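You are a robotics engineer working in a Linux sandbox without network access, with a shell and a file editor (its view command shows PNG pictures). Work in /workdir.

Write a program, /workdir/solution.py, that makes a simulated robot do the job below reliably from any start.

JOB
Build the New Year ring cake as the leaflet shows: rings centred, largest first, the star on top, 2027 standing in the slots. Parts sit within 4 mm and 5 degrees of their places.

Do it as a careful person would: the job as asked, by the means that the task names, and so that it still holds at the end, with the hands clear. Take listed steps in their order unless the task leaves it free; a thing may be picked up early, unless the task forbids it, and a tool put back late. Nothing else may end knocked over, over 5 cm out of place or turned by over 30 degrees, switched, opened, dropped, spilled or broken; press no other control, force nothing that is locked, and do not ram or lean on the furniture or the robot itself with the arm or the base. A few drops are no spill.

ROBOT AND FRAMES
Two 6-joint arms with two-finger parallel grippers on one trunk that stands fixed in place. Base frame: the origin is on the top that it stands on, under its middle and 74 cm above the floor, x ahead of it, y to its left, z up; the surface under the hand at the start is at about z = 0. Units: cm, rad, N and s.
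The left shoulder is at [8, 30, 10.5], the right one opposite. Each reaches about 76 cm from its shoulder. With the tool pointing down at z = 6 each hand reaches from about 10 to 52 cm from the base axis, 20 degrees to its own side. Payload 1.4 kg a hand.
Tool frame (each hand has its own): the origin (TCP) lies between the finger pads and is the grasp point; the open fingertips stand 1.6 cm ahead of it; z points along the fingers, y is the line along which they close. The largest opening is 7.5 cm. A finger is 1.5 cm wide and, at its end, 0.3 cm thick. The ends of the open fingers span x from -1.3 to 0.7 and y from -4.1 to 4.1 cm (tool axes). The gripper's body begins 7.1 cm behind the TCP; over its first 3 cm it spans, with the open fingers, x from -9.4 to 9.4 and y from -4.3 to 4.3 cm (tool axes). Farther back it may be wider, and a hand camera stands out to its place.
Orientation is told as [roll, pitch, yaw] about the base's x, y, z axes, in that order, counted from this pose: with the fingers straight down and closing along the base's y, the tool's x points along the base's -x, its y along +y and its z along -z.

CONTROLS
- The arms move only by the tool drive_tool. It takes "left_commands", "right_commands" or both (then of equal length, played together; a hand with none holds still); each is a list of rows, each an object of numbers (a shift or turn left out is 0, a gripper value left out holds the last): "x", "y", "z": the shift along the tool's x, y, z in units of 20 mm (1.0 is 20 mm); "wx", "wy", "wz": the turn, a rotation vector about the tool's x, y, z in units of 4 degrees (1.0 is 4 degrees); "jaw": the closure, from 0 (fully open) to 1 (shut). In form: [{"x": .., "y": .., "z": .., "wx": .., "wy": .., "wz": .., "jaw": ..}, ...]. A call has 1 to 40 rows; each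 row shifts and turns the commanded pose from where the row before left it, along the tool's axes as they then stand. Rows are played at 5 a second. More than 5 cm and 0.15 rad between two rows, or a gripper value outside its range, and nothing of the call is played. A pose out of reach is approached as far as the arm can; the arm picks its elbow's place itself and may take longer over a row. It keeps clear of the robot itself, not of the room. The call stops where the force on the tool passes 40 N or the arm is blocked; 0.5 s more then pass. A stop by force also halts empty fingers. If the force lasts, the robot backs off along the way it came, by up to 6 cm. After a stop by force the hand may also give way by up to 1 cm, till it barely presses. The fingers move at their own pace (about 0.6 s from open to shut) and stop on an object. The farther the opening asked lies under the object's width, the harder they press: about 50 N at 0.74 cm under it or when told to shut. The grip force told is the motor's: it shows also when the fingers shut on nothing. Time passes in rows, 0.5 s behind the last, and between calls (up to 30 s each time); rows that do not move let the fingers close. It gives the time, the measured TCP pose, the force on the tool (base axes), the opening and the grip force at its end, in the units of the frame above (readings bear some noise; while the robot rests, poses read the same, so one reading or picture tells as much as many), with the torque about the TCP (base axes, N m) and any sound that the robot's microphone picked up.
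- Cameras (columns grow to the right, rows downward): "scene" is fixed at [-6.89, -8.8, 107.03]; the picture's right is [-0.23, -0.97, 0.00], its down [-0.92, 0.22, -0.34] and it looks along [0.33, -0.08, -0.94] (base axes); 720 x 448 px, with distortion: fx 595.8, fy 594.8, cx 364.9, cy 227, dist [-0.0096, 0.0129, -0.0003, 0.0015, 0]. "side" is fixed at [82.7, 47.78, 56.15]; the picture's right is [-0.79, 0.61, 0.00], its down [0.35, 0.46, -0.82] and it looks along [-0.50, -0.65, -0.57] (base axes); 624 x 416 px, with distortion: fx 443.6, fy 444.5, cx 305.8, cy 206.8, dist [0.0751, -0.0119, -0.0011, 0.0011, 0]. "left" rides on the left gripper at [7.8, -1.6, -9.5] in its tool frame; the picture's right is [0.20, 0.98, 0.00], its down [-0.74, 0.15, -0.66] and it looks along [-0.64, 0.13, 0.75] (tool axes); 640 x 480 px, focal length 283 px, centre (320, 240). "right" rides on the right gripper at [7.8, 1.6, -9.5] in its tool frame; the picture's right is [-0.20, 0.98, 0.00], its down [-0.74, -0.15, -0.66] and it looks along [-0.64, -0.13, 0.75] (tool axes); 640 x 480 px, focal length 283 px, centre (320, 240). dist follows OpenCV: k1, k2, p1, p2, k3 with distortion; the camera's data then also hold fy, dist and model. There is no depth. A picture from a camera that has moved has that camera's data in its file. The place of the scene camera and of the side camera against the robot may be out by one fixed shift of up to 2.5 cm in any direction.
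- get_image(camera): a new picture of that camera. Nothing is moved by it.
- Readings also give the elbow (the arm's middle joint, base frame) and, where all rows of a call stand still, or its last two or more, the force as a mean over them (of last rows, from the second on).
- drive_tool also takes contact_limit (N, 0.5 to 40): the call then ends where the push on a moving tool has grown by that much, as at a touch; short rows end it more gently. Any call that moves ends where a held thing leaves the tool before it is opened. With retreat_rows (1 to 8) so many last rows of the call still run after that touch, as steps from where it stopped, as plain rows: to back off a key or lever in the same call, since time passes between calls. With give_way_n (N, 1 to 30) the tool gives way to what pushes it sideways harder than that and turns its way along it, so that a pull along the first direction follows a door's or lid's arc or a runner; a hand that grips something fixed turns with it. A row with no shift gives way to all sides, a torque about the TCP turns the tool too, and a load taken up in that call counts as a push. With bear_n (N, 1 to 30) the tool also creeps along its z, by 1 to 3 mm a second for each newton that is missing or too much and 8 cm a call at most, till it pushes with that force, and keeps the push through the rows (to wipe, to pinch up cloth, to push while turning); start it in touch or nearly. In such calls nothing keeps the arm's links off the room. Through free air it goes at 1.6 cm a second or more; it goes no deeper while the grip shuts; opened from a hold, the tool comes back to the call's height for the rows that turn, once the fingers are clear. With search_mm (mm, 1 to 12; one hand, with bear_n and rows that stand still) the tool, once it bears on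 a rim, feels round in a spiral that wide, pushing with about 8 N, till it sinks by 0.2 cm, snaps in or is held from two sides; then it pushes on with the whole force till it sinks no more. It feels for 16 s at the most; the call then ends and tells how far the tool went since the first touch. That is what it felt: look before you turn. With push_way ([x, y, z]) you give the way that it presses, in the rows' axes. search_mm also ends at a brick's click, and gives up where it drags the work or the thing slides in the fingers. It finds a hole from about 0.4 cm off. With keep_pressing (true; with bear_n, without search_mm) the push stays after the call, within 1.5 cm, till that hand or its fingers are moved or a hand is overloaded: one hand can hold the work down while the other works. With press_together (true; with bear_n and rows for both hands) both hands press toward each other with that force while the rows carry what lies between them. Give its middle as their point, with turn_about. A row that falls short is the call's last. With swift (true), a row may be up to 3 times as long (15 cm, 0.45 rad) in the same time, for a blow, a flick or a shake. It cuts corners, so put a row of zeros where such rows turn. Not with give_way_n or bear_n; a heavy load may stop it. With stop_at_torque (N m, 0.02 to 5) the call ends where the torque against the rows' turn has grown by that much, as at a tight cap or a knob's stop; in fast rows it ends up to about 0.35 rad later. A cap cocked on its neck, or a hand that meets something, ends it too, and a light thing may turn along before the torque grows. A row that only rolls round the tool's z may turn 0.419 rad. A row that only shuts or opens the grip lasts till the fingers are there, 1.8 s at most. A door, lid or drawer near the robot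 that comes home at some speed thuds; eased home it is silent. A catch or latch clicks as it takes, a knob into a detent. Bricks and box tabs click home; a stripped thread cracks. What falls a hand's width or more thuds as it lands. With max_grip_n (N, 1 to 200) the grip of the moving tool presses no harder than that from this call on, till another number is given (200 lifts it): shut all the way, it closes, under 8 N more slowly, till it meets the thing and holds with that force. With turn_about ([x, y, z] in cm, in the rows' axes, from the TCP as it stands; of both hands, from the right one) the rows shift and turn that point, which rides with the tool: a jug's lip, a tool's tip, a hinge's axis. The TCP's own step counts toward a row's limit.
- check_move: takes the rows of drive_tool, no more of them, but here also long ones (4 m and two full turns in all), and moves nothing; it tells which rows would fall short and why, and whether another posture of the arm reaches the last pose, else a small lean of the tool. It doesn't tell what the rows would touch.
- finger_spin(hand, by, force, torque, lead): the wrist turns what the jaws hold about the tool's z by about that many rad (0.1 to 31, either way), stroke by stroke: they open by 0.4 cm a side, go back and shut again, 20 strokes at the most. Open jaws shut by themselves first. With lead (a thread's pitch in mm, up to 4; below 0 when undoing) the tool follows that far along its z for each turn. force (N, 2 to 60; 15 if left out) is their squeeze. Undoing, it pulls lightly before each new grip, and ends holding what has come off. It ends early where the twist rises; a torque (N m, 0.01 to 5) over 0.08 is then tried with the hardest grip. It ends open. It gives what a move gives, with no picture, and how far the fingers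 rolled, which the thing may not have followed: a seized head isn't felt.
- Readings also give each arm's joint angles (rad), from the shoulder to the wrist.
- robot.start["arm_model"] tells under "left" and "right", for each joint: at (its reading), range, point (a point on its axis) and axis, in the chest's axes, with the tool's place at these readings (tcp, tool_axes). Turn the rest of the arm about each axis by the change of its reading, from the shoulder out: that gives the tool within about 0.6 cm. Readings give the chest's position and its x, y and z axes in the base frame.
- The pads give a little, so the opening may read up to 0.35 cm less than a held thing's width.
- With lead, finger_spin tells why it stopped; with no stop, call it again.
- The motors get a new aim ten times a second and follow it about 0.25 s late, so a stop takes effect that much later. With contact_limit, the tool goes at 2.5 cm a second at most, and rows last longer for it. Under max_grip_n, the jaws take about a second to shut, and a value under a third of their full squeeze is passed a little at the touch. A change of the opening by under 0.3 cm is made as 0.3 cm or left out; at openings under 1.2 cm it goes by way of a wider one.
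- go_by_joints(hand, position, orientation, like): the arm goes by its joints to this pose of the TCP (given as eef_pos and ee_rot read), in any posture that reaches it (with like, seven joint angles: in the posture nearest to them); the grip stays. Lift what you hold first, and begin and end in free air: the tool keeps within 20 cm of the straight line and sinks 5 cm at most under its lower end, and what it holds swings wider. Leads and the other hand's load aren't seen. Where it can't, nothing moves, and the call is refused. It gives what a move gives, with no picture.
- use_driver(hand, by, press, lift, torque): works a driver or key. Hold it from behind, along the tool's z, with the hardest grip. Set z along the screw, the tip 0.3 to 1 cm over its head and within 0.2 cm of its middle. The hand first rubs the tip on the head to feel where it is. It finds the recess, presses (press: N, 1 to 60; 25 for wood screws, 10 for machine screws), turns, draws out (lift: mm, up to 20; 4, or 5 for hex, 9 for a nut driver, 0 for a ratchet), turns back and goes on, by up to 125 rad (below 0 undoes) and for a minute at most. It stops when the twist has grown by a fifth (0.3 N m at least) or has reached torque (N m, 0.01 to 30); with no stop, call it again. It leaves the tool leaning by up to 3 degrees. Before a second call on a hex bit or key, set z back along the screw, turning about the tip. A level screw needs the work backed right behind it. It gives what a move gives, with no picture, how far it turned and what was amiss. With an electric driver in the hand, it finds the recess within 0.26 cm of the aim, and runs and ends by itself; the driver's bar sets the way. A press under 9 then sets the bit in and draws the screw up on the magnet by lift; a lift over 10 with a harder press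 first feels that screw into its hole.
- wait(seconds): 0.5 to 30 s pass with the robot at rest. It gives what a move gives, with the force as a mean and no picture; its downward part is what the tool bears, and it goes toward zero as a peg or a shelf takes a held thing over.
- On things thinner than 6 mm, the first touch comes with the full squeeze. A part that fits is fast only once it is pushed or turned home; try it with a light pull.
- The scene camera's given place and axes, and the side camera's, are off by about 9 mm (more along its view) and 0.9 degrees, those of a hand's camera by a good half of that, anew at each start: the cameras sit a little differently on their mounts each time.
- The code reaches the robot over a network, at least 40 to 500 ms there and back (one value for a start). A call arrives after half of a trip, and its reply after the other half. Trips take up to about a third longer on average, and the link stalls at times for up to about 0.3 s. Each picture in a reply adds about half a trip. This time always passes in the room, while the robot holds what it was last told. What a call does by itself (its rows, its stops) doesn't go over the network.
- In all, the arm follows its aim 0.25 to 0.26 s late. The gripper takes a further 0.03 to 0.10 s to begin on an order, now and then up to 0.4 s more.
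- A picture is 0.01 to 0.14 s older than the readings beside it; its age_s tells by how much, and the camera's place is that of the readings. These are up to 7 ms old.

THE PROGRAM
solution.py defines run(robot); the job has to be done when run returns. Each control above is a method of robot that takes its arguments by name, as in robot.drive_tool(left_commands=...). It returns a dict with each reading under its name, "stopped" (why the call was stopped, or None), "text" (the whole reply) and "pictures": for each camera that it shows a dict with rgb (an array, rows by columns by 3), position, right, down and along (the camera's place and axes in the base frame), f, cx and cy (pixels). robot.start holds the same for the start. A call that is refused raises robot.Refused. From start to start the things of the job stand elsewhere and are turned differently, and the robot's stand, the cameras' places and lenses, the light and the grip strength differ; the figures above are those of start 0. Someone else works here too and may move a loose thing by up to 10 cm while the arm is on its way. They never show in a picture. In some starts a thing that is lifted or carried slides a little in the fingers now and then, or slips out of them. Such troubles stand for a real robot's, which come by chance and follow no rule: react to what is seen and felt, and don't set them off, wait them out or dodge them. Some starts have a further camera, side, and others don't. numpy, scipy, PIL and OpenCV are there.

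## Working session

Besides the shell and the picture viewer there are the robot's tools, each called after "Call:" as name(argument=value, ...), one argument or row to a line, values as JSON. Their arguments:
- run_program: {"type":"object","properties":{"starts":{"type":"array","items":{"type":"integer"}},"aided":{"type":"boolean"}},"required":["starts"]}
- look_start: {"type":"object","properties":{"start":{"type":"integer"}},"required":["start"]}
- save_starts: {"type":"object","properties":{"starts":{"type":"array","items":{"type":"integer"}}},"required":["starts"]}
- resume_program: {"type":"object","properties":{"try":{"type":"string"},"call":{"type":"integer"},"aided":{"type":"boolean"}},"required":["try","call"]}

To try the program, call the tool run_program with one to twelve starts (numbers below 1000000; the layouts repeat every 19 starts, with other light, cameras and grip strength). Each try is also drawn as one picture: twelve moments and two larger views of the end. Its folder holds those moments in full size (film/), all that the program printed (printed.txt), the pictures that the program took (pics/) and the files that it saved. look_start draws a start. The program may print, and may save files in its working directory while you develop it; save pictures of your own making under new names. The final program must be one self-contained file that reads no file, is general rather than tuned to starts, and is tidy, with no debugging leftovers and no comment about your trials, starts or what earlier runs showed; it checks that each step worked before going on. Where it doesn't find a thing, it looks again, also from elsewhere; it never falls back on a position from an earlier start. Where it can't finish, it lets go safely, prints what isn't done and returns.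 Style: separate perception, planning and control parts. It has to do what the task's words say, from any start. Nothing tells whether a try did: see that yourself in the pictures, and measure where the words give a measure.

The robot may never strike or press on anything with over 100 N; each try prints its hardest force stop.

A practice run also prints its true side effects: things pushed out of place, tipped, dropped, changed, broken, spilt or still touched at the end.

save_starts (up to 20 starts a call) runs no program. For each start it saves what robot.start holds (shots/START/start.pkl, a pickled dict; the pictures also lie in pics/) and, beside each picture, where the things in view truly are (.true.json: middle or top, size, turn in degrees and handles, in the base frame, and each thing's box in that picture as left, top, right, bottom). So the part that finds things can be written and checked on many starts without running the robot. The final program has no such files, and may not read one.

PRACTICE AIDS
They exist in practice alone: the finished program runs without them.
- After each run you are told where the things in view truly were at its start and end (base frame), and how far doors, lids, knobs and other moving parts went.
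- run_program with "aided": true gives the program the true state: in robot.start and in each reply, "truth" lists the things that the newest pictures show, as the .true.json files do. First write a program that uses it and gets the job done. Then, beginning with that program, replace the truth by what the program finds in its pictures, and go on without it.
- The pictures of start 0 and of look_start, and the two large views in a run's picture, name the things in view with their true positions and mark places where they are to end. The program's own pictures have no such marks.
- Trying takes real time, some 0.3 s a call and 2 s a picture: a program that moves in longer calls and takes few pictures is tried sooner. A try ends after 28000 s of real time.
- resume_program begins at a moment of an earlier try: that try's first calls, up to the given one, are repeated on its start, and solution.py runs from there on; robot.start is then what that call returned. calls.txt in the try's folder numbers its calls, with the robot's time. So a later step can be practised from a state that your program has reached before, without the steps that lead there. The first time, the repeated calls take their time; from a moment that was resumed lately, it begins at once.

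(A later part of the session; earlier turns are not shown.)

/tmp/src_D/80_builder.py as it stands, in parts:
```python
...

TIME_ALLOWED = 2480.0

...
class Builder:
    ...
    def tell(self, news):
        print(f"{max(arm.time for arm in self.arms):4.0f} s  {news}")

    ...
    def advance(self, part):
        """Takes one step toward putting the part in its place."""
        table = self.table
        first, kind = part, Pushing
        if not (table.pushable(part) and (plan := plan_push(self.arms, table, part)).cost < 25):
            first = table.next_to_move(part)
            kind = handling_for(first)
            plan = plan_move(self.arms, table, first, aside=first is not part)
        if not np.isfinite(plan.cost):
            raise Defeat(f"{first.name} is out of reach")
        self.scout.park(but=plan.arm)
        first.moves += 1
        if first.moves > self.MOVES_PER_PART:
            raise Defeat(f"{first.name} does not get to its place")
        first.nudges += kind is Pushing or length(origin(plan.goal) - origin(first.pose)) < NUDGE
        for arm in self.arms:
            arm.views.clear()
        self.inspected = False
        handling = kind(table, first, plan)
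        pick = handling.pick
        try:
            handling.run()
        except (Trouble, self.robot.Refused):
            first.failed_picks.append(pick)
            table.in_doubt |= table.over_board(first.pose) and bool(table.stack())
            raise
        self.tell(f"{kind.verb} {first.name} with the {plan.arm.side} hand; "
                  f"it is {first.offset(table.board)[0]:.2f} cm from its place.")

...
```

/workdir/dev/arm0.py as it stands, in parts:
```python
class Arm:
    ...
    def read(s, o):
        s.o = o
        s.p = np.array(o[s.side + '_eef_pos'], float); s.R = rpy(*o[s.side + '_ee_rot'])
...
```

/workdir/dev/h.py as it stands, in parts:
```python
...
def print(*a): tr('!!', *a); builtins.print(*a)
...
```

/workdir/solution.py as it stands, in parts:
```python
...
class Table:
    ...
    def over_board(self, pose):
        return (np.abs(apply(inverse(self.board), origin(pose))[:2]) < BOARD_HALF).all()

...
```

```bash
cd /workdir; grep -n "squeeze\|shallowest" src/*.py; sed -n 1,130p src/30_parts.py
```

```text
src/30_parts.py:84:    squeeze = 12.0
src/30_parts.py:88:    shallowest = 0.3
src/30_parts.py:154:    """A soft ring. It bears so little squeeze that a large one, held by its wall, would sag
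src/30_parts.py:157:    The wall is made of straight lengths, and bears the squeeze best where two of them meet.
src/30_parts.py:178:        self.squeeze = 5.0 if self.swing else 3.5
src/30_parts.py:180:            self.safe_lean, self.shallowest = 0.45, 0.17
src/30_parts.py:182:            self.squeeze, self.shallowest = 3.0, 0.42
src/75_handling.py:113:            if last_try or rise > -self.part.shallowest or self.crowded:
src/75_handling.py:211:        arm.grip(0.0, ring.squeeze)
src/75_handling.py:335:        self.arm.grip(self.grip.width - 0.4, self.part.squeeze)
# ======================================================================================
# Models: the cake
# ======================================================================================

BOARD_HALF = (12.5, 11.0)
BOARD_TOP = 1.0
DISC_RADIUS = 8.7
DISC_AHEAD = 2.5
DISC_TOP = 1.2
SLOT_AHEAD = -10.25
SLOT_SIDEWAYS = (7.52, 2.51, -2.51, -7.52)
SLOT_FLOOR = 1.2
RAIL_TOP = 1.9
TRAY_TOP = 0.4
RACK_FLOOR = 0.8
RACK_SEATS = shift(0, np.array([9.0, 3.0, -3.0, -9.0]))
RING_COUNT = 10
RING_WALL = 1.5
RING_HEIGHT = 1.4
RING_STEP = 0.6
LEVEL_LEVER = 3.8
PEG_LENGTH = 1.0
YEAR = "2027"


def headings(count, *poses):
    """The poses, each turned to so many directions."""
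    turns = turn("z", np.linspace(-np.pi, np.pi, count, endpoint=False))
    return np.concatenate([turns @ pose for pose in poses])


def on_a_ring(pose):
    return pose[2, 3] > DISC_TOP + RING_HEIGHT / 2 and tilt_of(pose) < 0.2


@dataclass
class Grip:
    """A way to hold a part. The fingers close level on the pinch, along its y.

    play lists the angles by which they may tip the part as they close.
    """

    pinch: np.ndarray
    width: float
    opening: float
    below: float
    pitches: np.ndarray
    cost: float = 0.0
    play: tuple = (0.0,)

    @property
    def flat(self):
        """Whether the pads lie on the two faces of a plate."""
        return self.width < 1.0

    def widened(self, tip):
        """The grip, open enough to pass over a part that it will tip by this angle."""
        return replace(self, opening=self.opening + 2 * abs(np.sin(tip)) * self.pinch[2, 3])

    @cached_property
    def poses(self):
        """Tool poses in the part's frame whose fingers end so far below the pinch."""
        corners = np.array([FINGER[name] for name in ("knee", "nail", "tip", "heel", "back")])
        poses = []
        for leaning in turn("y", self.pitches) @ FINGERS_DOWN:
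            x, _, z = apply(leaning, corners).T
            lowest = z.argmin()
            edges = [np.interp(z[lowest] + self.below, z[side], x[side])
                     for side in (np.s_[lowest::-1], np.s_[lowest:])]
            poses.append(shift(-np.mean(edges), 0, -z[lowest] - self.below) @ leaning)
        return np.concatenate([self.pinch @ turn("z", yaw) @ poses for yaw in (0.0, np.pi)])


class Part:
    """A part of the cake. Its frame lies under its middle, with z up and x away from its face.

    level_stances lists the ways in which it may stand, stances those in which it may be found
    after a fall, symmetries the turns that leave it as it is, and sides those of them from
    which it may be taken.
    """

    symmetries = np.eye(4)[None]
    lift = 2.5
    squeeze = 12.0
    squash = 1.0
    swing = 0.0
    aim = 0.3
    shallowest = 0.3
    safe_lean = np.pi

    def __init__(self, name):
        self.name = name
        self.pose = None
        self.home = None
        self.sides = self.symmetries
        self.lost = True
        self.failed_picks = []
        self.moves = 0
        self.nudges = 0
        self.searches = 0

    @property
    def lying(self):
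        return tilt_of(self.pose) > 0.6

    @property
    def roll(self):
        """Which side of the part is up as it lies, as a turn from its face."""
        return np.arctan2(self.pose[2, 1], -self.pose[2, 0])

    def usable_grips(self):
        return [self.lying_grip()] if self.lying else self.grips

    def grip_from_above(self, point, across, width, below):
        """A grip at this point of the part as it lies, closing along the given line."""
        pinch = shift(*point)
        ahead = unit(np.cross(across, self.pose[2, :3]))
        pinch[:3, :3] = np.transpose([ahead, across, np.cross(ahead, across)])
        return Grip(pinch, width, width + 1.5, below, span(0.8, 0.05))

    def body(self, pose):
        """Spheres (x, y, z, radius) that enclose the part."""
        return np.c_[apply(pose, self.spheres[:, :3]), self.spheres[:, 3]]

    def distance(self, pose, other):
        """How unlike two poses of the part are: in cm, with a turn counted by its reach."""
        steps = to_step(inverse(pose @ self.symmetries) @ other)
        return (length(apply(pose, self.centre) - apply(other, self.centre))
                + self.radius * length(steps[:, 3:]).min())
```

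```bash
cd /workdir/runs; for s in 502 507 505; do echo == $s; cat 058_start$s/printed.txt | cut -c1-140 | head -50; done; head -c 900 058_start502/calls.txt; grep -n "max_grip" 058_start502/calls.txt | cut -c1-220 | head -50
```

```text
== 502
 191 s  Moved the 16.0 cm ring with the right hand; it is 0.31 cm from its place.
 222 s  Pushed the 16.0 cm ring with the right hand; it is 0.05 cm from its place.
 282 s  Moved the 14.8 cm ring with the right hand; it is 0.18 cm from its place.
 334 s  Moved the 13.6 cm ring with the right hand; it is 0.11 cm from its place.
 392 s  Moved the 12.4 cm ring with the right hand; it is 0.05 cm from its place.
 442 s  Moved the 11.2 cm ring with the right hand; it is 0.09 cm from its place.
 500 s  Moved the 10.0 cm ring with the left hand; it is 34.03 cm from its place.
 577 s  Moved the 10.0 cm ring with the right hand; it is 0.07 cm from its place.
 626 s  Moved the 8.8 cm ring with the right hand; it is 0.09 cm from its place.
 678 s  Moved the 7.6 cm ring with the right hand; it is 0.13 cm from its place.
 713 s  Moved the 6.4 cm ring with the right hand; it is 0.11 cm from its place.
 725 s  Trouble: the 5.2 cm ring is not where it was
 794 s  Moved the 5.2 cm ring with the right hand; it is 0.03 cm from its place.
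 852 s  Moved the star with the right hand; it is 25.74 cm from its place.
 902 s  Moved the star with the right hand; it is 0.16 cm from its place.
 941 s  Moved a figure 7 with the right hand; it is 0.07 cm from its place.
1022 s  Moved a figure 2 with the right hand; it is 0.05 cm from its place.
1093 s  Moved a figure 0 with the right hand; it is 0.04 cm from its place.
1139 s  Moved a figure 2 with the right hand; it is 0.03 cm from its place.
The cake is built.
== 507
 178 s  Moved the 16.0 cm ring with the right hand; it is 0.11 cm from its place.
 223 s  Moved the 14.8 cm ring with the right hand; it is 0.89 cm from its place.
 280 s  Pushed the 14.8 cm ring with the right hand; it is 0.68 cm from its place.
 324 s  Pushed the 16.0 cm ring with the right hand; it is 0.02 cm from its place.
 358 s  Trouble: the 14.8 cm ring is not where it was
 397 s  Trouble: the 14.8 cm ring is not where it was
 440 s  Trouble: the 14.8 cm ring is not where it was
 480 s  Trouble: the 14.8 cm ring is not where it was
 522 s  Trouble: the 14.8 cm ring is not where it was
 585 s  Trouble: the 14.8 cm ring gives too much in the fingers
 639 s  Pushed the 16.0 cm ring with the right hand; it is 0.13 cm from its place.
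 728 s  Moved the 14.8 cm ring with the right hand; it is 0.79 cm from its place.
 752 s  Trouble: the 14.8 cm ring gives too much in the fingers
 794 s  Trouble: the 14.8 cm ring gives too much in the fingers
 845 s  Trouble: the right arm was stopped: stopped in row 1 (right hand): the held thing left the tool; the commanded pose is now the measu
Giving up: the 14.8 cm ring does not get to its place
Not in place: the 14.8 cm ring, the 13.6 cm ring, the 12.4 cm ring, the 11.2 cm ring, the 10.0 cm ring, the 8.8 cm ring, the 7.6 cm ring, th
== 505
 188 s  Moved the 16.0 cm ring with the left hand; it is 0.05 cm from its place.
 256 s  Moved the 14.8 cm ring with the right hand; it is 0.24 cm from its place.
 330 s  Moved the 13.6 cm ring with the left hand; it is 0.13 cm from its place.
 389 s  Moved the 12.4 cm ring with the right hand; it is 0.41 cm from its place.
 437 s  Pushed the 12.4 cm ring with the left hand; it is 0.17 cm from its place.
 497 s  Moved the 11.2 cm ring with the right hand; it is 0.13 cm from its place.
 552 s  Moved the 10.0 cm ring with the left hand; it is 0.03 cm from its place.
 593 s  Moved the 8.8 cm ring with the left hand; it is 0.04 cm from its place.
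 652 s  Moved the 7.6 cm ring with the right hand; it is 0.01 cm from its place.
 702 s  Moved the 6.4 cm ring with the left hand; it is 0.09 cm from its place.
 747 s  Moved the 5.2 cm ring with the right hand; it is 0.18 cm from its place.
 815 s  Moved the star with the left hand; it is 0.24 cm from its place.
 863 s  Moved a figure 2 with the left hand; it is 0.07 cm from its place.
 969 s  Moved a figure 0 with the left hand; it is 0.13 cm from its place.
1042 s  Moved a figure 2 with the left hand; it is 0.47 cm from its place.
1083 s  Moved a figure 2 with the left hand; it is 0.28 cm from its place.
1142 s  Moved a figure 7 with the left hand; it is 0.14 cm from its place.
1264 s  Moved a figure 2 with the left hand; it is 0.27 cm from its place.
1379 s  Moved a figure 2 with the left hand; it is 0.06 cm from its place.
1539 s  Moved a figure 2 with the left hand; it is 1.19 cm from its place.
1588 s  Moved a figure 2 with the left hand; it is 0.82 cm from its place.
1628 s  Moved a figure 2 with the left hand; it is 1.94 cm from its place.
1630 s  Trouble: a figure 2 has moved
1834 s  Trouble: a figure 0 is not where it was
1937 s  Moved a figure 0 with the right hand; it is 0.07 cm from its place.
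Giving up: a figure 2 is out of reach
Not in place: a figure 2.
1 1.0 s go_by_joints
2 7.0 s drive_tool
3 8.1 s go_by_joints
4 14.1 s drive_tool
5 14.4 s get_image
6 25.9 s drive_tool
7 28.0 s drive_tool
8 28.3 s get_image
9 30.5 s drive_tool
10 30.8 s get_image
11 33.2 s drive_tool
12 33.5 s get_image
13 36.2 s drive_tool
14 36.5 s get_image
15 39.1 s drive_tool
16 39.6 s get_image
17 42.3 s drive_tool
18 42.6 s get_image
19 45.0 s drive_tool
20 45.4 s get_image
21 47.6 s drive_tool
22 47.9 s get_image
23 50.4 s drive_tool
24 50.7 s get_image
25 61.9 s drive_tool
26 64.3 s drive_tool
27 71.4 s drive_tool
28 71.7 s get_image
29 74.4 s drive_tool
30 74.7 s get_image
31 77.8 s drive_tool
32 78.1 s get_image
33 81.3 s drive_tool
34 81.7 s get_image
35 84.3 s drive_tool
36 84.6 s get_image
37 88.2 s drive_tool
38 88.6 s get_image
39 91.2 s drive_tool
40 91.5 s get_image
41 95.2 s drive_tool
42 95.5 s get_image
43 98.4 s drive_tool
44 98.7 s get_image
45 
```

```bash
cd /workdir; sed -n 148,225p src/30_parts.py; ls runs/058_start502; ls runs/058_start502/pics | wc -l; ls dev; grep -n "def in_place" -A8 src/80_builder.py; grep -n "aim = " src/30_parts.py; grep -n "def pushable" -A14 src/*.py
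```

```text
        aside = length(apply(self.pose, self.centre) - apply(self.goal(board), self.centre)
                       - steps[0, 2] * UP)
        return aside, abs(steps[0, 2]), length(steps[:, 3:]).min()


class Ring(Part):
    """A soft ring. It bears so little squeeze that a large one, held by its wall, would sag
    out of the fingers; so that is swung up about its far side and carried hanging.

    The wall is made of straight lengths, and bears the squeeze best where two of them meet.
    Where it is tightly curved it is frail, and is not taken again without good need.
    """

    symmetries = headings(24, np.eye(4))
    level_stances = np.eye(4)[None]
    centre = RING_HEIGHT / 2 * UP
    squash = 0.88
    aim = 0.27
    lying = False

    def __init__(self, level):
        self.level = level
        self.radius = 8.0 - RING_STEP * level
        super().__init__(f"the {2 * self.radius:.1f} cm ring")
        self.middle = self.radius - RING_WALL / 2
        self.waves = 26 - 2 * level
        by_wall = 2 * self.radius > FULL_OPENING - 1.0
        self.lever = self.middle if by_wall else 0.0
        self.sides = headings(16 if level < 6 else 12, np.eye(4)) if by_wall else self.symmetries
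        self.swing = min(np.arccos(LEVEL_LEVER ** 2 / max(self.lever, LEVEL_LEVER) ** 2), 1.15)
        self.squeeze = 5.0 if self.swing else 3.5
        if self.swing:
            self.safe_lean, self.shallowest = 0.45, 0.17
        elif by_wall:
            self.squeeze, self.shallowest = 3.0, 0.42
        crest = circle(int(6 * self.middle)) * self.middle + self.centre
        self.spheres = np.c_[crest, np.full(len(crest), 0.8)]
        self.stances = np.concatenate([self.level_stances] + [
            headings(int(5 + 4.5 * rise), shift(z=rise) @ turn("x", np.arcsin(rise / self.radius)))
            for rise in self.radius * np.sin([0.2, 0.4, 0.6, 0.8, 1.0])])
        width, opening = (RING_WALL, 2.92) if by_wall else (2 * self.radius, FULL_OPENING)
        self.grips, self.shallow_grips = (
            [Grip(shift(0, -self.lever, 0.6), width, opening, below, np.arange(-0.7, 0.25, 0.1))]
            for below in (0.55 if self.swing else 0.45, 0.25))

    def goal(self, board):
        return board @ shift(DISC_AHEAD, 0, DISC_TOP + self.level * RING_HEIGHT)

    def usable_grips(self):
        return self.shallow_grips if on_a_ring(self.pose) else self.grips

    def far_side(self, squash):
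        return (self.middle + self.lever) * squash - self.lever

    def swung(self, poses, shares, squash=squash):
        """The poses, swung by these shares of the way to where the ring hangs."""
        pivot = shift(0, self.far_side(squash) + 0.4, 0.15)
        left = np.maximum(self.swing + np.arcsin(poses[..., 2, 1]), 0)
        return poses @ pivot @ turn("x", -left * shares) @ inverse(pivot)

    def columns(self, pose):
        x, y, z = origin(pose)
        return [(x, y, self.radius, z + RING_HEIGHT + self.radius * np.sin(tilt_of(pose)))]

    def offset(self, board):
        return *super().offset(board)[:2], tilt_of(self.pose)


class Star(Part):
    symmetries = headings(2, np.eye(4))
    bed = shift(z=1.4) @ turn("y", 1.75) @ shift(z=-3.0)
    level_stances = headings(20, np.eye(4))
    stances = headings(20, np.eye(4), *bed @ turn("z", np.arange(4) * np.pi / 4))
    spheres = np.array([(0, 0, 0.9, 0.9), (0, 0, 1.7, 1.5), (0, 0, 4.6, 2.3)])
    centre = 3.4 * UP
    radius = 2.3
    seat_depth = PEG_LENGTH
    grips = [Grip(shift(z=5.3), 4.3, 6.4, 1.0, np.arange(-1.0, 0.65, 0.1)),
calls.txt
film
film.png
pics
printed.txt
solution.py
406
_res.py
a1.py
a10.py
a2.py
a3.py
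a4.py
a5.py
a6.py
a7.py
a8.py
a9.py
arm0.py
b1.py
b10.py
b11.py
b12.py
b13.py
b14.py
b15.py
b16.py
b17.py
b18.py
b2.py
b3.py
b4.py
b5.py
b6.py
b7.py
b8.py
b9.py
build.sh
c1.py
c2.py
c3.py
c4.py
cal1.pkl
crop.py
drop.py
e1.py
e2.py
ed.py
exp1.py
exp2.py
exp3.py
exp4.py
exp5.py
exp6.py
exp7.py
exp8.py
f1.py
f2.py
f3.py
f4.py
f5.py
f6.py
f7.py
finger.pkl
g1.py
g2.py
g3.py
g4.py
g5.py
g6.py
h.py
h_truth.py
k1.py
k2.pkl
k2.py
k3.py
k4.py
k5.py
k6.py
k7.py
kin.py
lib.py
lib_043.py
lib_044.py
m1.py
m2.py
m3.py
m4.py
m5.py
m6.py
mont.py
n1.py
n2.py
n3.py
n4.py
n5.py
n6.py
o1.py
o2.py
o3.py
p1.pkl
p1.py
p2.py
p3.py
q1.py
q2.py
r1.pkl
r1.py
r2.py
r3.py
r4.py
r5.py
r6.py
r7.py
resume.sh
s1.py
s16.pkl
s2.py
s3.py
s4.py
s5.py
show.py
sol_031.py
st.py
sum.sh
t1.py
t10.py
t11.py
t12.py
t13.py
t14.py
t2.py
t3.py
t4.py
t5.py
t6.py
t7.py
t8.py
t9.py
t_common.py
tr.sh
trace.txt
v1.py
vis0.py
w1.py
w2.py
w3.py
w4.py
w5.py
w6.py
w7.py
x1.py
x2.py
z1.py
244:    def in_place(self, part):
245-        """Whether the part is near enough to its place; the aim is closer while it lies free."""
246-        if part.lost or self.table.board is None:
247-            return False
248-        aside, up, turned_by = part.offset(self.table.board)
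249-        limit = 0.39 if part.nudges > 2 else 0.34 if self.table.above(part) else part.aim
250-        return aside < limit and up < 0.4 and turned_by < 0.07
251-
252-    def next_part(self):
87:    aim = 0.3
165:    aim = 0.27
src/60_plan.py:188:    def pushable(self, part):
src/60_plan.py-189-        """Whether the part is a ring that is better pushed into its place than taken again."""
src/60_plan.py-190-        aside, up, tilt = part.offset(self.board)
src/60_plan.py-191-        return (isinstance(part, Ring) and aside < PUSH_RANGE and up < 0.4 and tilt < 0.06
src/60_plan.py-192-                and part.nudges < (3 if self.overhangs(part) else 6))
src/60_plan.py-193-
src/60_plan.py-194-    def next_to_move(self, part):
src/60_plan.py-195-        """The part itself, or what has to be cleared away before it can go to its place."""
src/60_plan.py-196-        blocking = (self.covering(part, part.pose, 0.6)
src/60_plan.py-197-                    + self.covering(part, part.goal(self.board), -0.6))
src/60_plan.py-198-        for _ in self.parts:
src/60_plan.py-199-            if blocking:
src/60_plan.py-200-                part = max(blocking, key=lambda other: other.body(other.pose)[:, 2].mean())
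src/60_plan.py-201-                blocking = self.covering(part, part.pose, 0.6)
src/60_plan.py-202-        return part
```

```bash
cd /workdir; grep -l "broken" -r runs/*/ --include=*.txt --include=*.json 2>/dev/null | head -30; sed -n '/def plan_figures/,/^def /p' src/60_plan.py | head -60; sed -n 225,278p src/30_parts.py
```

```text
def plan_figures(arms, table):
    """The figures, each with a slot for its digit, in the order that is easiest to place."""
    def goal(figure, slot):
        return shift(*apply(table.board, (0, SLOT_SIDEWAYS[slot] - SLOT_SIDEWAYS[figure.slot], 0))
                     - origin(table.board)) @ figure.goal(table.board)

    @cache
    def cost(figure, slot, done):
        room = table.room(figure, {other: goal(other, place) for other, place in done})
        return min(plan_transfer(arms, figure, goal(figure, slot)[None], room).cost, 25.0)

    sharings = [list(zip(table.figures, slots)) for slots in itertools.permutations(range(4))
                if all(YEAR[slot] == figure.digit for figure, slot in zip(table.figures, slots))]
    orders = [order for pairs in sharings for order in itertools.permutations(pairs)]
    return min(orders, key=lambda order: sum(cost(*pair, frozenset(order[:index]))
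                                             for index, pair in enumerate(order)))


def plan_view(arm, target, eyes, room, front=None):
    grips = [Grip(shift(z=5.3), 4.3, 6.4, 1.0, np.arange(-1.0, 0.65, 0.1)),
             Grip(upright(0, 0, 4.7, np.pi / 2), 0.7, 3.0, 1.1, np.arange(-0.8, 0.65, 0.1), 1.0)]

    def __init__(self):
        super().__init__("the star")

    def laid_down(self):
        """The star as it would lie on a level surface, with the same side up as now."""
        return self.bed @ turn("z", self.roll)

    def lying_grip(self):
        return self.grip_from_above(2.0 * UP, unit(np.cross(UP, self.pose[2, :3])), 3.4, 0.6)

    def goal(self, board):
        return board @ shift(DISC_AHEAD, 0, DISC_TOP + RING_COUNT * RING_HEIGHT - PEG_LENGTH)


class Figure(Part):
    spheres = np.array([(0, y, z, 0.7) for y in (-1.2, 0, 1.2) for z in (0.7, 3.0, 5.3)])
    bed = shift(z=0.4) @ turn("y", np.pi / 2) @ shift(z=-2.9)
    level_stances = headings(24, np.eye(4))
    stances = headings(24, np.eye(4), *[
        shift(z=height) @ turn(axis, sign * tilt) @ shift(z=-2.9) for sign in (-1, 1)
        for axis, tilt, height in (("y", 0.45, 2.7), ("y", 0.9, 1.9), ("y", 1.25, 1.0),
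                                   ("y", 1.57, 0.6), ("y", 1.9, 1.0), ("x", 1.65, 2.2))])
    centre = 2.9 * UP
    radius = 1.8
    lift = 1.7
    seat_depth = RAIL_TOP - SLOT_FLOOR
    # For each digit: the height of its widest place, the middle of that and the width.
    WIDEST = {"0": (3.8, 0.0, 3.3), "2": (4.35, 0.06, 3.15), "7": (5.4, 0.0, 3.38)}

    def __init__(self, digit, slot):
        super().__init__(f"a figure {digit}")
        self.digit = digit
        self.slot = slot
        height, middle, width = self.WIDEST[digit]
        pitches = np.arange(-0.8, 0.65, 0.1)
        self.grips = [Grip(upright(0, 0, 5.35, np.pi / 2), 0.8, 2.6, 0.95, pitches,
                           play=(0.0, 0.1, -0.1, 0.2, -0.2, 0.3, -0.3, 0.42, -0.42)),
                      Grip(shift(0, middle, height), width, width + 1.3, 0.9, pitches, 1.5)]

    def laid_down(self):
        quarters = round(self.roll / (np.pi / 2))
        return shift(z=1.3 * (quarters % 2)) @ self.bed @ turn("z", quarters * np.pi / 2)

    def lying_grip(self):
        height, middle, width = self.WIDEST[self.digit]
        if abs(np.tan(self.roll)) < 1:
            return self.grip_from_above((0, middle, height), np.eye(3)[1], width, 0.5)
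        return self.grip_from_above((0, np.sign(self.roll) * 1.2, height), np.eye(3)[0], 0.8, 0.9)

    def goal(self, board):
        return board @ shift(SLOT_AHEAD, SLOT_SIDEWAYS[self.slot], SLOT_FLOOR)
```

```bash
cd /workdir; grep -n "failed_picks" -B12 -A8 src/60_plan.py | head -120; sed -n '/^def plan_transfer/,/^def plan_push/p' src/60_plan.py | head -110
```

```text
297-    grip: Grip
298-    grasp: np.ndarray
299-    stance: np.ndarray
300-    goal: np.ndarray
301-    cost: float
302-
303-
304-def taking_cost(arm, part, starts, grip, room):
305-    """As handling_cost, with the room for the fingertips and the picks that failed before."""
306-    picks = starts @ grip.poses[:, None]
307-    cost = (handling_cost(arm, part, starts, grip, room)
308-            + 20 * np.maximum(0.3 - room.fingertip_clearance(picks, grip.opening), 0))
309:    for failed in part.failed_picks:
310-        cost += 2.5 * np.exp(-(extent(to_step(inverse(failed) @ picks)) / 6) ** 2)
311-    return cost
312-
313-
314-def plan_transfer(arms, part, goals, room, extra=0.0):
315-    """The cheapest way to bring the part to one of the goals, each with its extra cost."""
316-    def wrist_rolls(poses):
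317-        return np.nan_to_num(arm.solve(poses @ grip.poses[:, None]))[..., 5]
def plan_transfer(arms, part, goals, room, extra=0.0):
    """The cheapest way to bring the part to one of the goals, each with its extra cost."""
    def wrist_rolls(poses):
        return np.nan_to_num(arm.solve(poses @ grip.poses[:, None]))[..., 5]

    plans = []
    nearby = (length(origin(goals) - origin(part.pose)) < NUDGE) * isinstance(part, Ring)
    for arm, grip in itertools.product(arms, part.usable_grips()):
        put = handling_cost(arm, part, goals, grip, room) + extra + grip.cost + arm.handicap
        for tip in grip.play:
            if any(plan.cost < put.min() + 4 * abs(tip) for plan in plans):
                continue
            stances, wide = part.sides @ turn("y", tip), grip.widened(tip)
            starts = part.pose @ stances
            take = (taking_cost(arm, part, starts, wide, room) + 4 * abs(tip)
                    + 8 * np.maximum(tilt_of(starts) - tilt_of(part.pose), 0))
            turning = ((0.05 + 50 * nearby) * wrap(yaw_of(starts)[:, None] - yaw_of(goals)) ** 2
                       + part.swing * (wrist_rolls(starts)[..., None]
                                       - wrist_rolls(goals)[:, None]) ** 2)
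            cost = take[..., None] + put[:, None] + turning
            grasp, start, goal = np.unravel_index(cost.argmin(), cost.shape)
            plans.append(Transfer(arm, wide, grip.poses[grasp], stances[start], goals[goal],
                                  cost.min()))
    return min(plans, key=lambda plan: plan.cost)


def plan_move(arms, table, part, aside=False):
    """The next transfer: to the goal, or to a stop from which other grasps lead there.

    A part that has fallen over may first have to be laid where there is room to stand it up.
    """
    room, goal = table.room(part), part.goal(table.board)
    goals = goal @ part.symmetries
    barred = np.inf if aside else 0.0
    direct = plan_transfer(arms, part, goals, room, barred)
    if direct.cost < REGRASP_COST:
        return direct
    stages = [(table.stops(part), part.grips)]
    if part.lying and isinstance(part, Star) and not aside:
        stages.append((goal @ headings(24, np.eye(4)), part.grips))
    if part.lying:
        stages.append((table.stops(part, part.laid_down()), part.usable_grips()))
    count, extra = len(goals), np.zeros(len(goals))
    for stops, grips in [stage for stage in stages if len(stage[0])]:
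        onward = np.min([(handling_cost(arm, part, stops, grip, room) + grip.cost + arm.handicap
                          + (handling_cost(arm, part, goals, grip, room) + extra).min(1)[:, None])
                         .min(0) for arm, grip in itertools.product(arms, grips)], 0)
        goals = np.concatenate([goals, stops])
        extra = np.r_[extra, np.minimum(onward, 60.0) + REGRASP_COST]
    extra[:count] = barred
    return plan_transfer(arms, part, goals, room, extra)


def plan_push(arms, table, ring):
```

```bash
cd /workdir/runs; for d in 055* 056* 057* 058*; do echo "$d $(stat -c %y $d/printed.txt | cut -c12-19) $(stat -c %y $d/solution.py | cut -c12-19) $(ls -tr $d/pics | head -1 | xargs -I{} stat -c %y $d/pics/{} | cut -c12-19) $(tail -1 $d/calls.txt)"; done; ls 058_start505/film; grep get_image 058_start505/calls.txt | awk '$2>1000 && $2<1560' | tr '\n' ';' | sed 's/ s get_image//g'; ls 058_start505/pics | tail -3
```

```text
055_start315 10:03:18 09:57:35 00:00:00 157 359.6 s wait
056_start316 10:15:08 10:03:52 00:00:00 297 671.4 s wait
057_start400 11:37:57 11:37:57 00:00:00 47 102.3 s drive_tool
057_start401 12:12:41 11:37:43 00:00:00 763 1612.8 s wait
057_start403 11:37:54 11:37:54 00:00:00 44 94.5 s get_image
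057_start406 11:37:57 11:37:56 00:00:00 45 126.0 s drive_tool
057_start407 11:37:40 11:37:39 00:00:00 47 110.0 s drive_tool
057_start410 12:24:52 11:37:42 00:00:00 883 2026.0 s wait
057_start411 12:10:45 11:38:11 00:00:00 750 1413.0 s wait
057_start412 12:06:23 11:37:42 00:00:00 672 1124.9 s wait
057_start413 11:58:51 11:38:15 00:00:00 363 857.4 s wait
057_start414 12:21:55 11:38:16 00:00:00 973 1772.5 s wait
057_start416 11:38:14 11:38:14 00:00:00 46 133.1 s get_image
057_start417 11:37:58 11:37:58 00:00:00 44 98.7 s get_image
058_start500 13:50:16 13:14:19 00:00:00 775 1523.1 s drive_tool
058_start501 13:41:46 13:14:00 00:00:00 707 1148.6 s drive_tool
058_start502 13:42:46 13:13:55 00:00:00 695 1164.7 s drive_tool
058_start503 13:39:16 13:14:30 00:00:00 583 968.1 s drive_tool
058_start504 13:40:01 13:14:14 00:00:00 546 1030.5 s drive_tool
058_start505 14:06:42 13:14:19 00:00:00 1125 1954.5 s drive_tool
058_start506 13:40:02 13:14:33 00:00:00 675 990.1 s drive_tool
058_start507 13:33:02 13:13:59 00:00:00 457 879.9 s drive_tool
058_start508 13:33:56 13:14:00 00:00:00 522 757.1 s drive_tool
058_start509 13:41:38 13:14:16 00:00:00 629 977.2 s drive_tool
00_0s.png
01_50s.png
02_98s.png
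03_181s.png
04_296s.png
05_472s.png
06_647s.png
07_888s.png
08_1093s.png
09_1348s.png
10_1574s.png
11_1955s.png
589 1003.2;592 1006.1;597 1011.3;601 1015.4;605 1019.4;608 1022.2;613 1027.4;617 1031.4;620 1034.3;623 1037.1;627 1042.0;629 1044.2;633 1049.2;639 1056.5;641 1058.9;643 1061.1;648 1066.8;652 1070.8;656 1074.8;660 1078.8;664 1083.6;666 1086.4;670 1091.3;676 1099.0;678 1101.3;680 1106.6;685 1112.1;689 1116.1;693 1120.0;696 1122.9;701 1128.1;705 1132.1;707 1133.9;710 1136.8;714 1141.9;716 1146.4;718 1152.5;720 1166.9;724 1194.2;729 1228.1;733 1233.2;739 1240.5;741 1242.8;743 1245.6;748 1251.1;751 1253.9;753 1255.7;757 1259.6;761 1264.8;763 1267.2;767 1272.1;773 1279.6;775 1282.6;777 1289.0;782 1294.6;786 1298.5;790 1302.6;795 1307.9;800 1313.3;804 1317.3;808 1321.4;811 1324.4;816 1330.0;820 1334.0;824 1338.1;827 1341.1;832 1346.2;836 1350.3;840 1354.4;843 1357.4;848 1362.9;852 1367.0;856 1371.1;859 1374.1;863 1379.4;865 1383.9;867 1390.0;869 1403.9;873 1431.0;878 1464.9;882 1469.7;888 1477.2;890 1479.7;892 1482.8;897 1488.4;901 1492.5;905 1496.5;908 1499.5;913 1504.9;917 1508.9;921 1512.8;924 1515.8;929 1521.3;933 1525.3;937 1529.3;942 1534.4;946 1539.5;948 1541.9;954 1549.0;960 1556.4;962 1559.4;992_left.png
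996_left.json
996_left.png
```

```bash
cd /workdir; cp solution.py dev/sol_058.py; python3 - <<'E'
import re
def sub(f,a,b):
    s=open(f).read(); assert s.count(a)==1,(f,a); open(f,'w').write(s.replace(a,b))
sub('src/30_parts.py','self.squeeze = 5.0 if self.swing else 3.5','self.squeeze = 5.0 if self.swing else 3.0')
sub('src/30_parts.py','self.squeeze, self.shallowest = 3.0, 0.42','self.shallowest = 0.42')
sub('src/80_builder.py','''            raise
        self.tell(f"{kind.verb}''','''            raise
        if isinstance(first, Figure) and table.over_board(first.pose):
            # If it has to be taken from its slot again, this hold has not served.
            first.failed_picks.append(first.pose @ plan.grasp)
        self.tell(f"{kind.verb}''')
E
cat dev/build.sh; bash dev/build.sh; cp solution.py dev/sol_final.py; diff dev/sol_058.py solution.py; sed -i 's/^TIME_ALLOWED = 2480.0/TIME_ALLOWED = 1270.0/' solution.py; diff dev/sol_final.py solution.py; OMP_NUM_THREADS=1 python3 -c "
import solution as s; print([r.squeeze for r in map(s.Ring,range(10))])"; grep -n "def over_board" -A4 solution.py
```

```text
#!/bin/bash
# build.sh [extra.py]
cd /workdir; cat src/[0-9]*.py > dev/lib.py; cat dev/lib.py $@ > solution.py; python3 -m py_compile solution.py
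492c492
<         self.squeeze = 5.0 if self.swing else 3.5
---
>         self.squeeze = 5.0 if self.swing else 3.0
496c496
<             self.squeeze, self.shallowest = 3.0, 0.42
---
>             self.shallowest = 0.42
3070a3071,3073
>         if isinstance(first, Figure) and table.over_board(first.pose):
>             # If it has to be taken from its slot again, this hold has not served.
>             first.failed_picks.append(first.pose @ plan.grasp)
2787c2787
< TIME_ALLOWED = 2480.0
---
> TIME_ALLOWED = 1270.0
[5.0, 5.0, 5.0, 5.0, 5.0, 5.0, 3.0, 3.0, 3.0, 3.0]
1766:    def over_board(self, pose):
1767-        return (np.abs(apply(inverse(self.board), origin(pose))[:2]) < BOARD_HALF).all()
1768-
1769-    def on_board(self):
1770-        return [part for part in self.known() if self.over_board(part.pose)]
```

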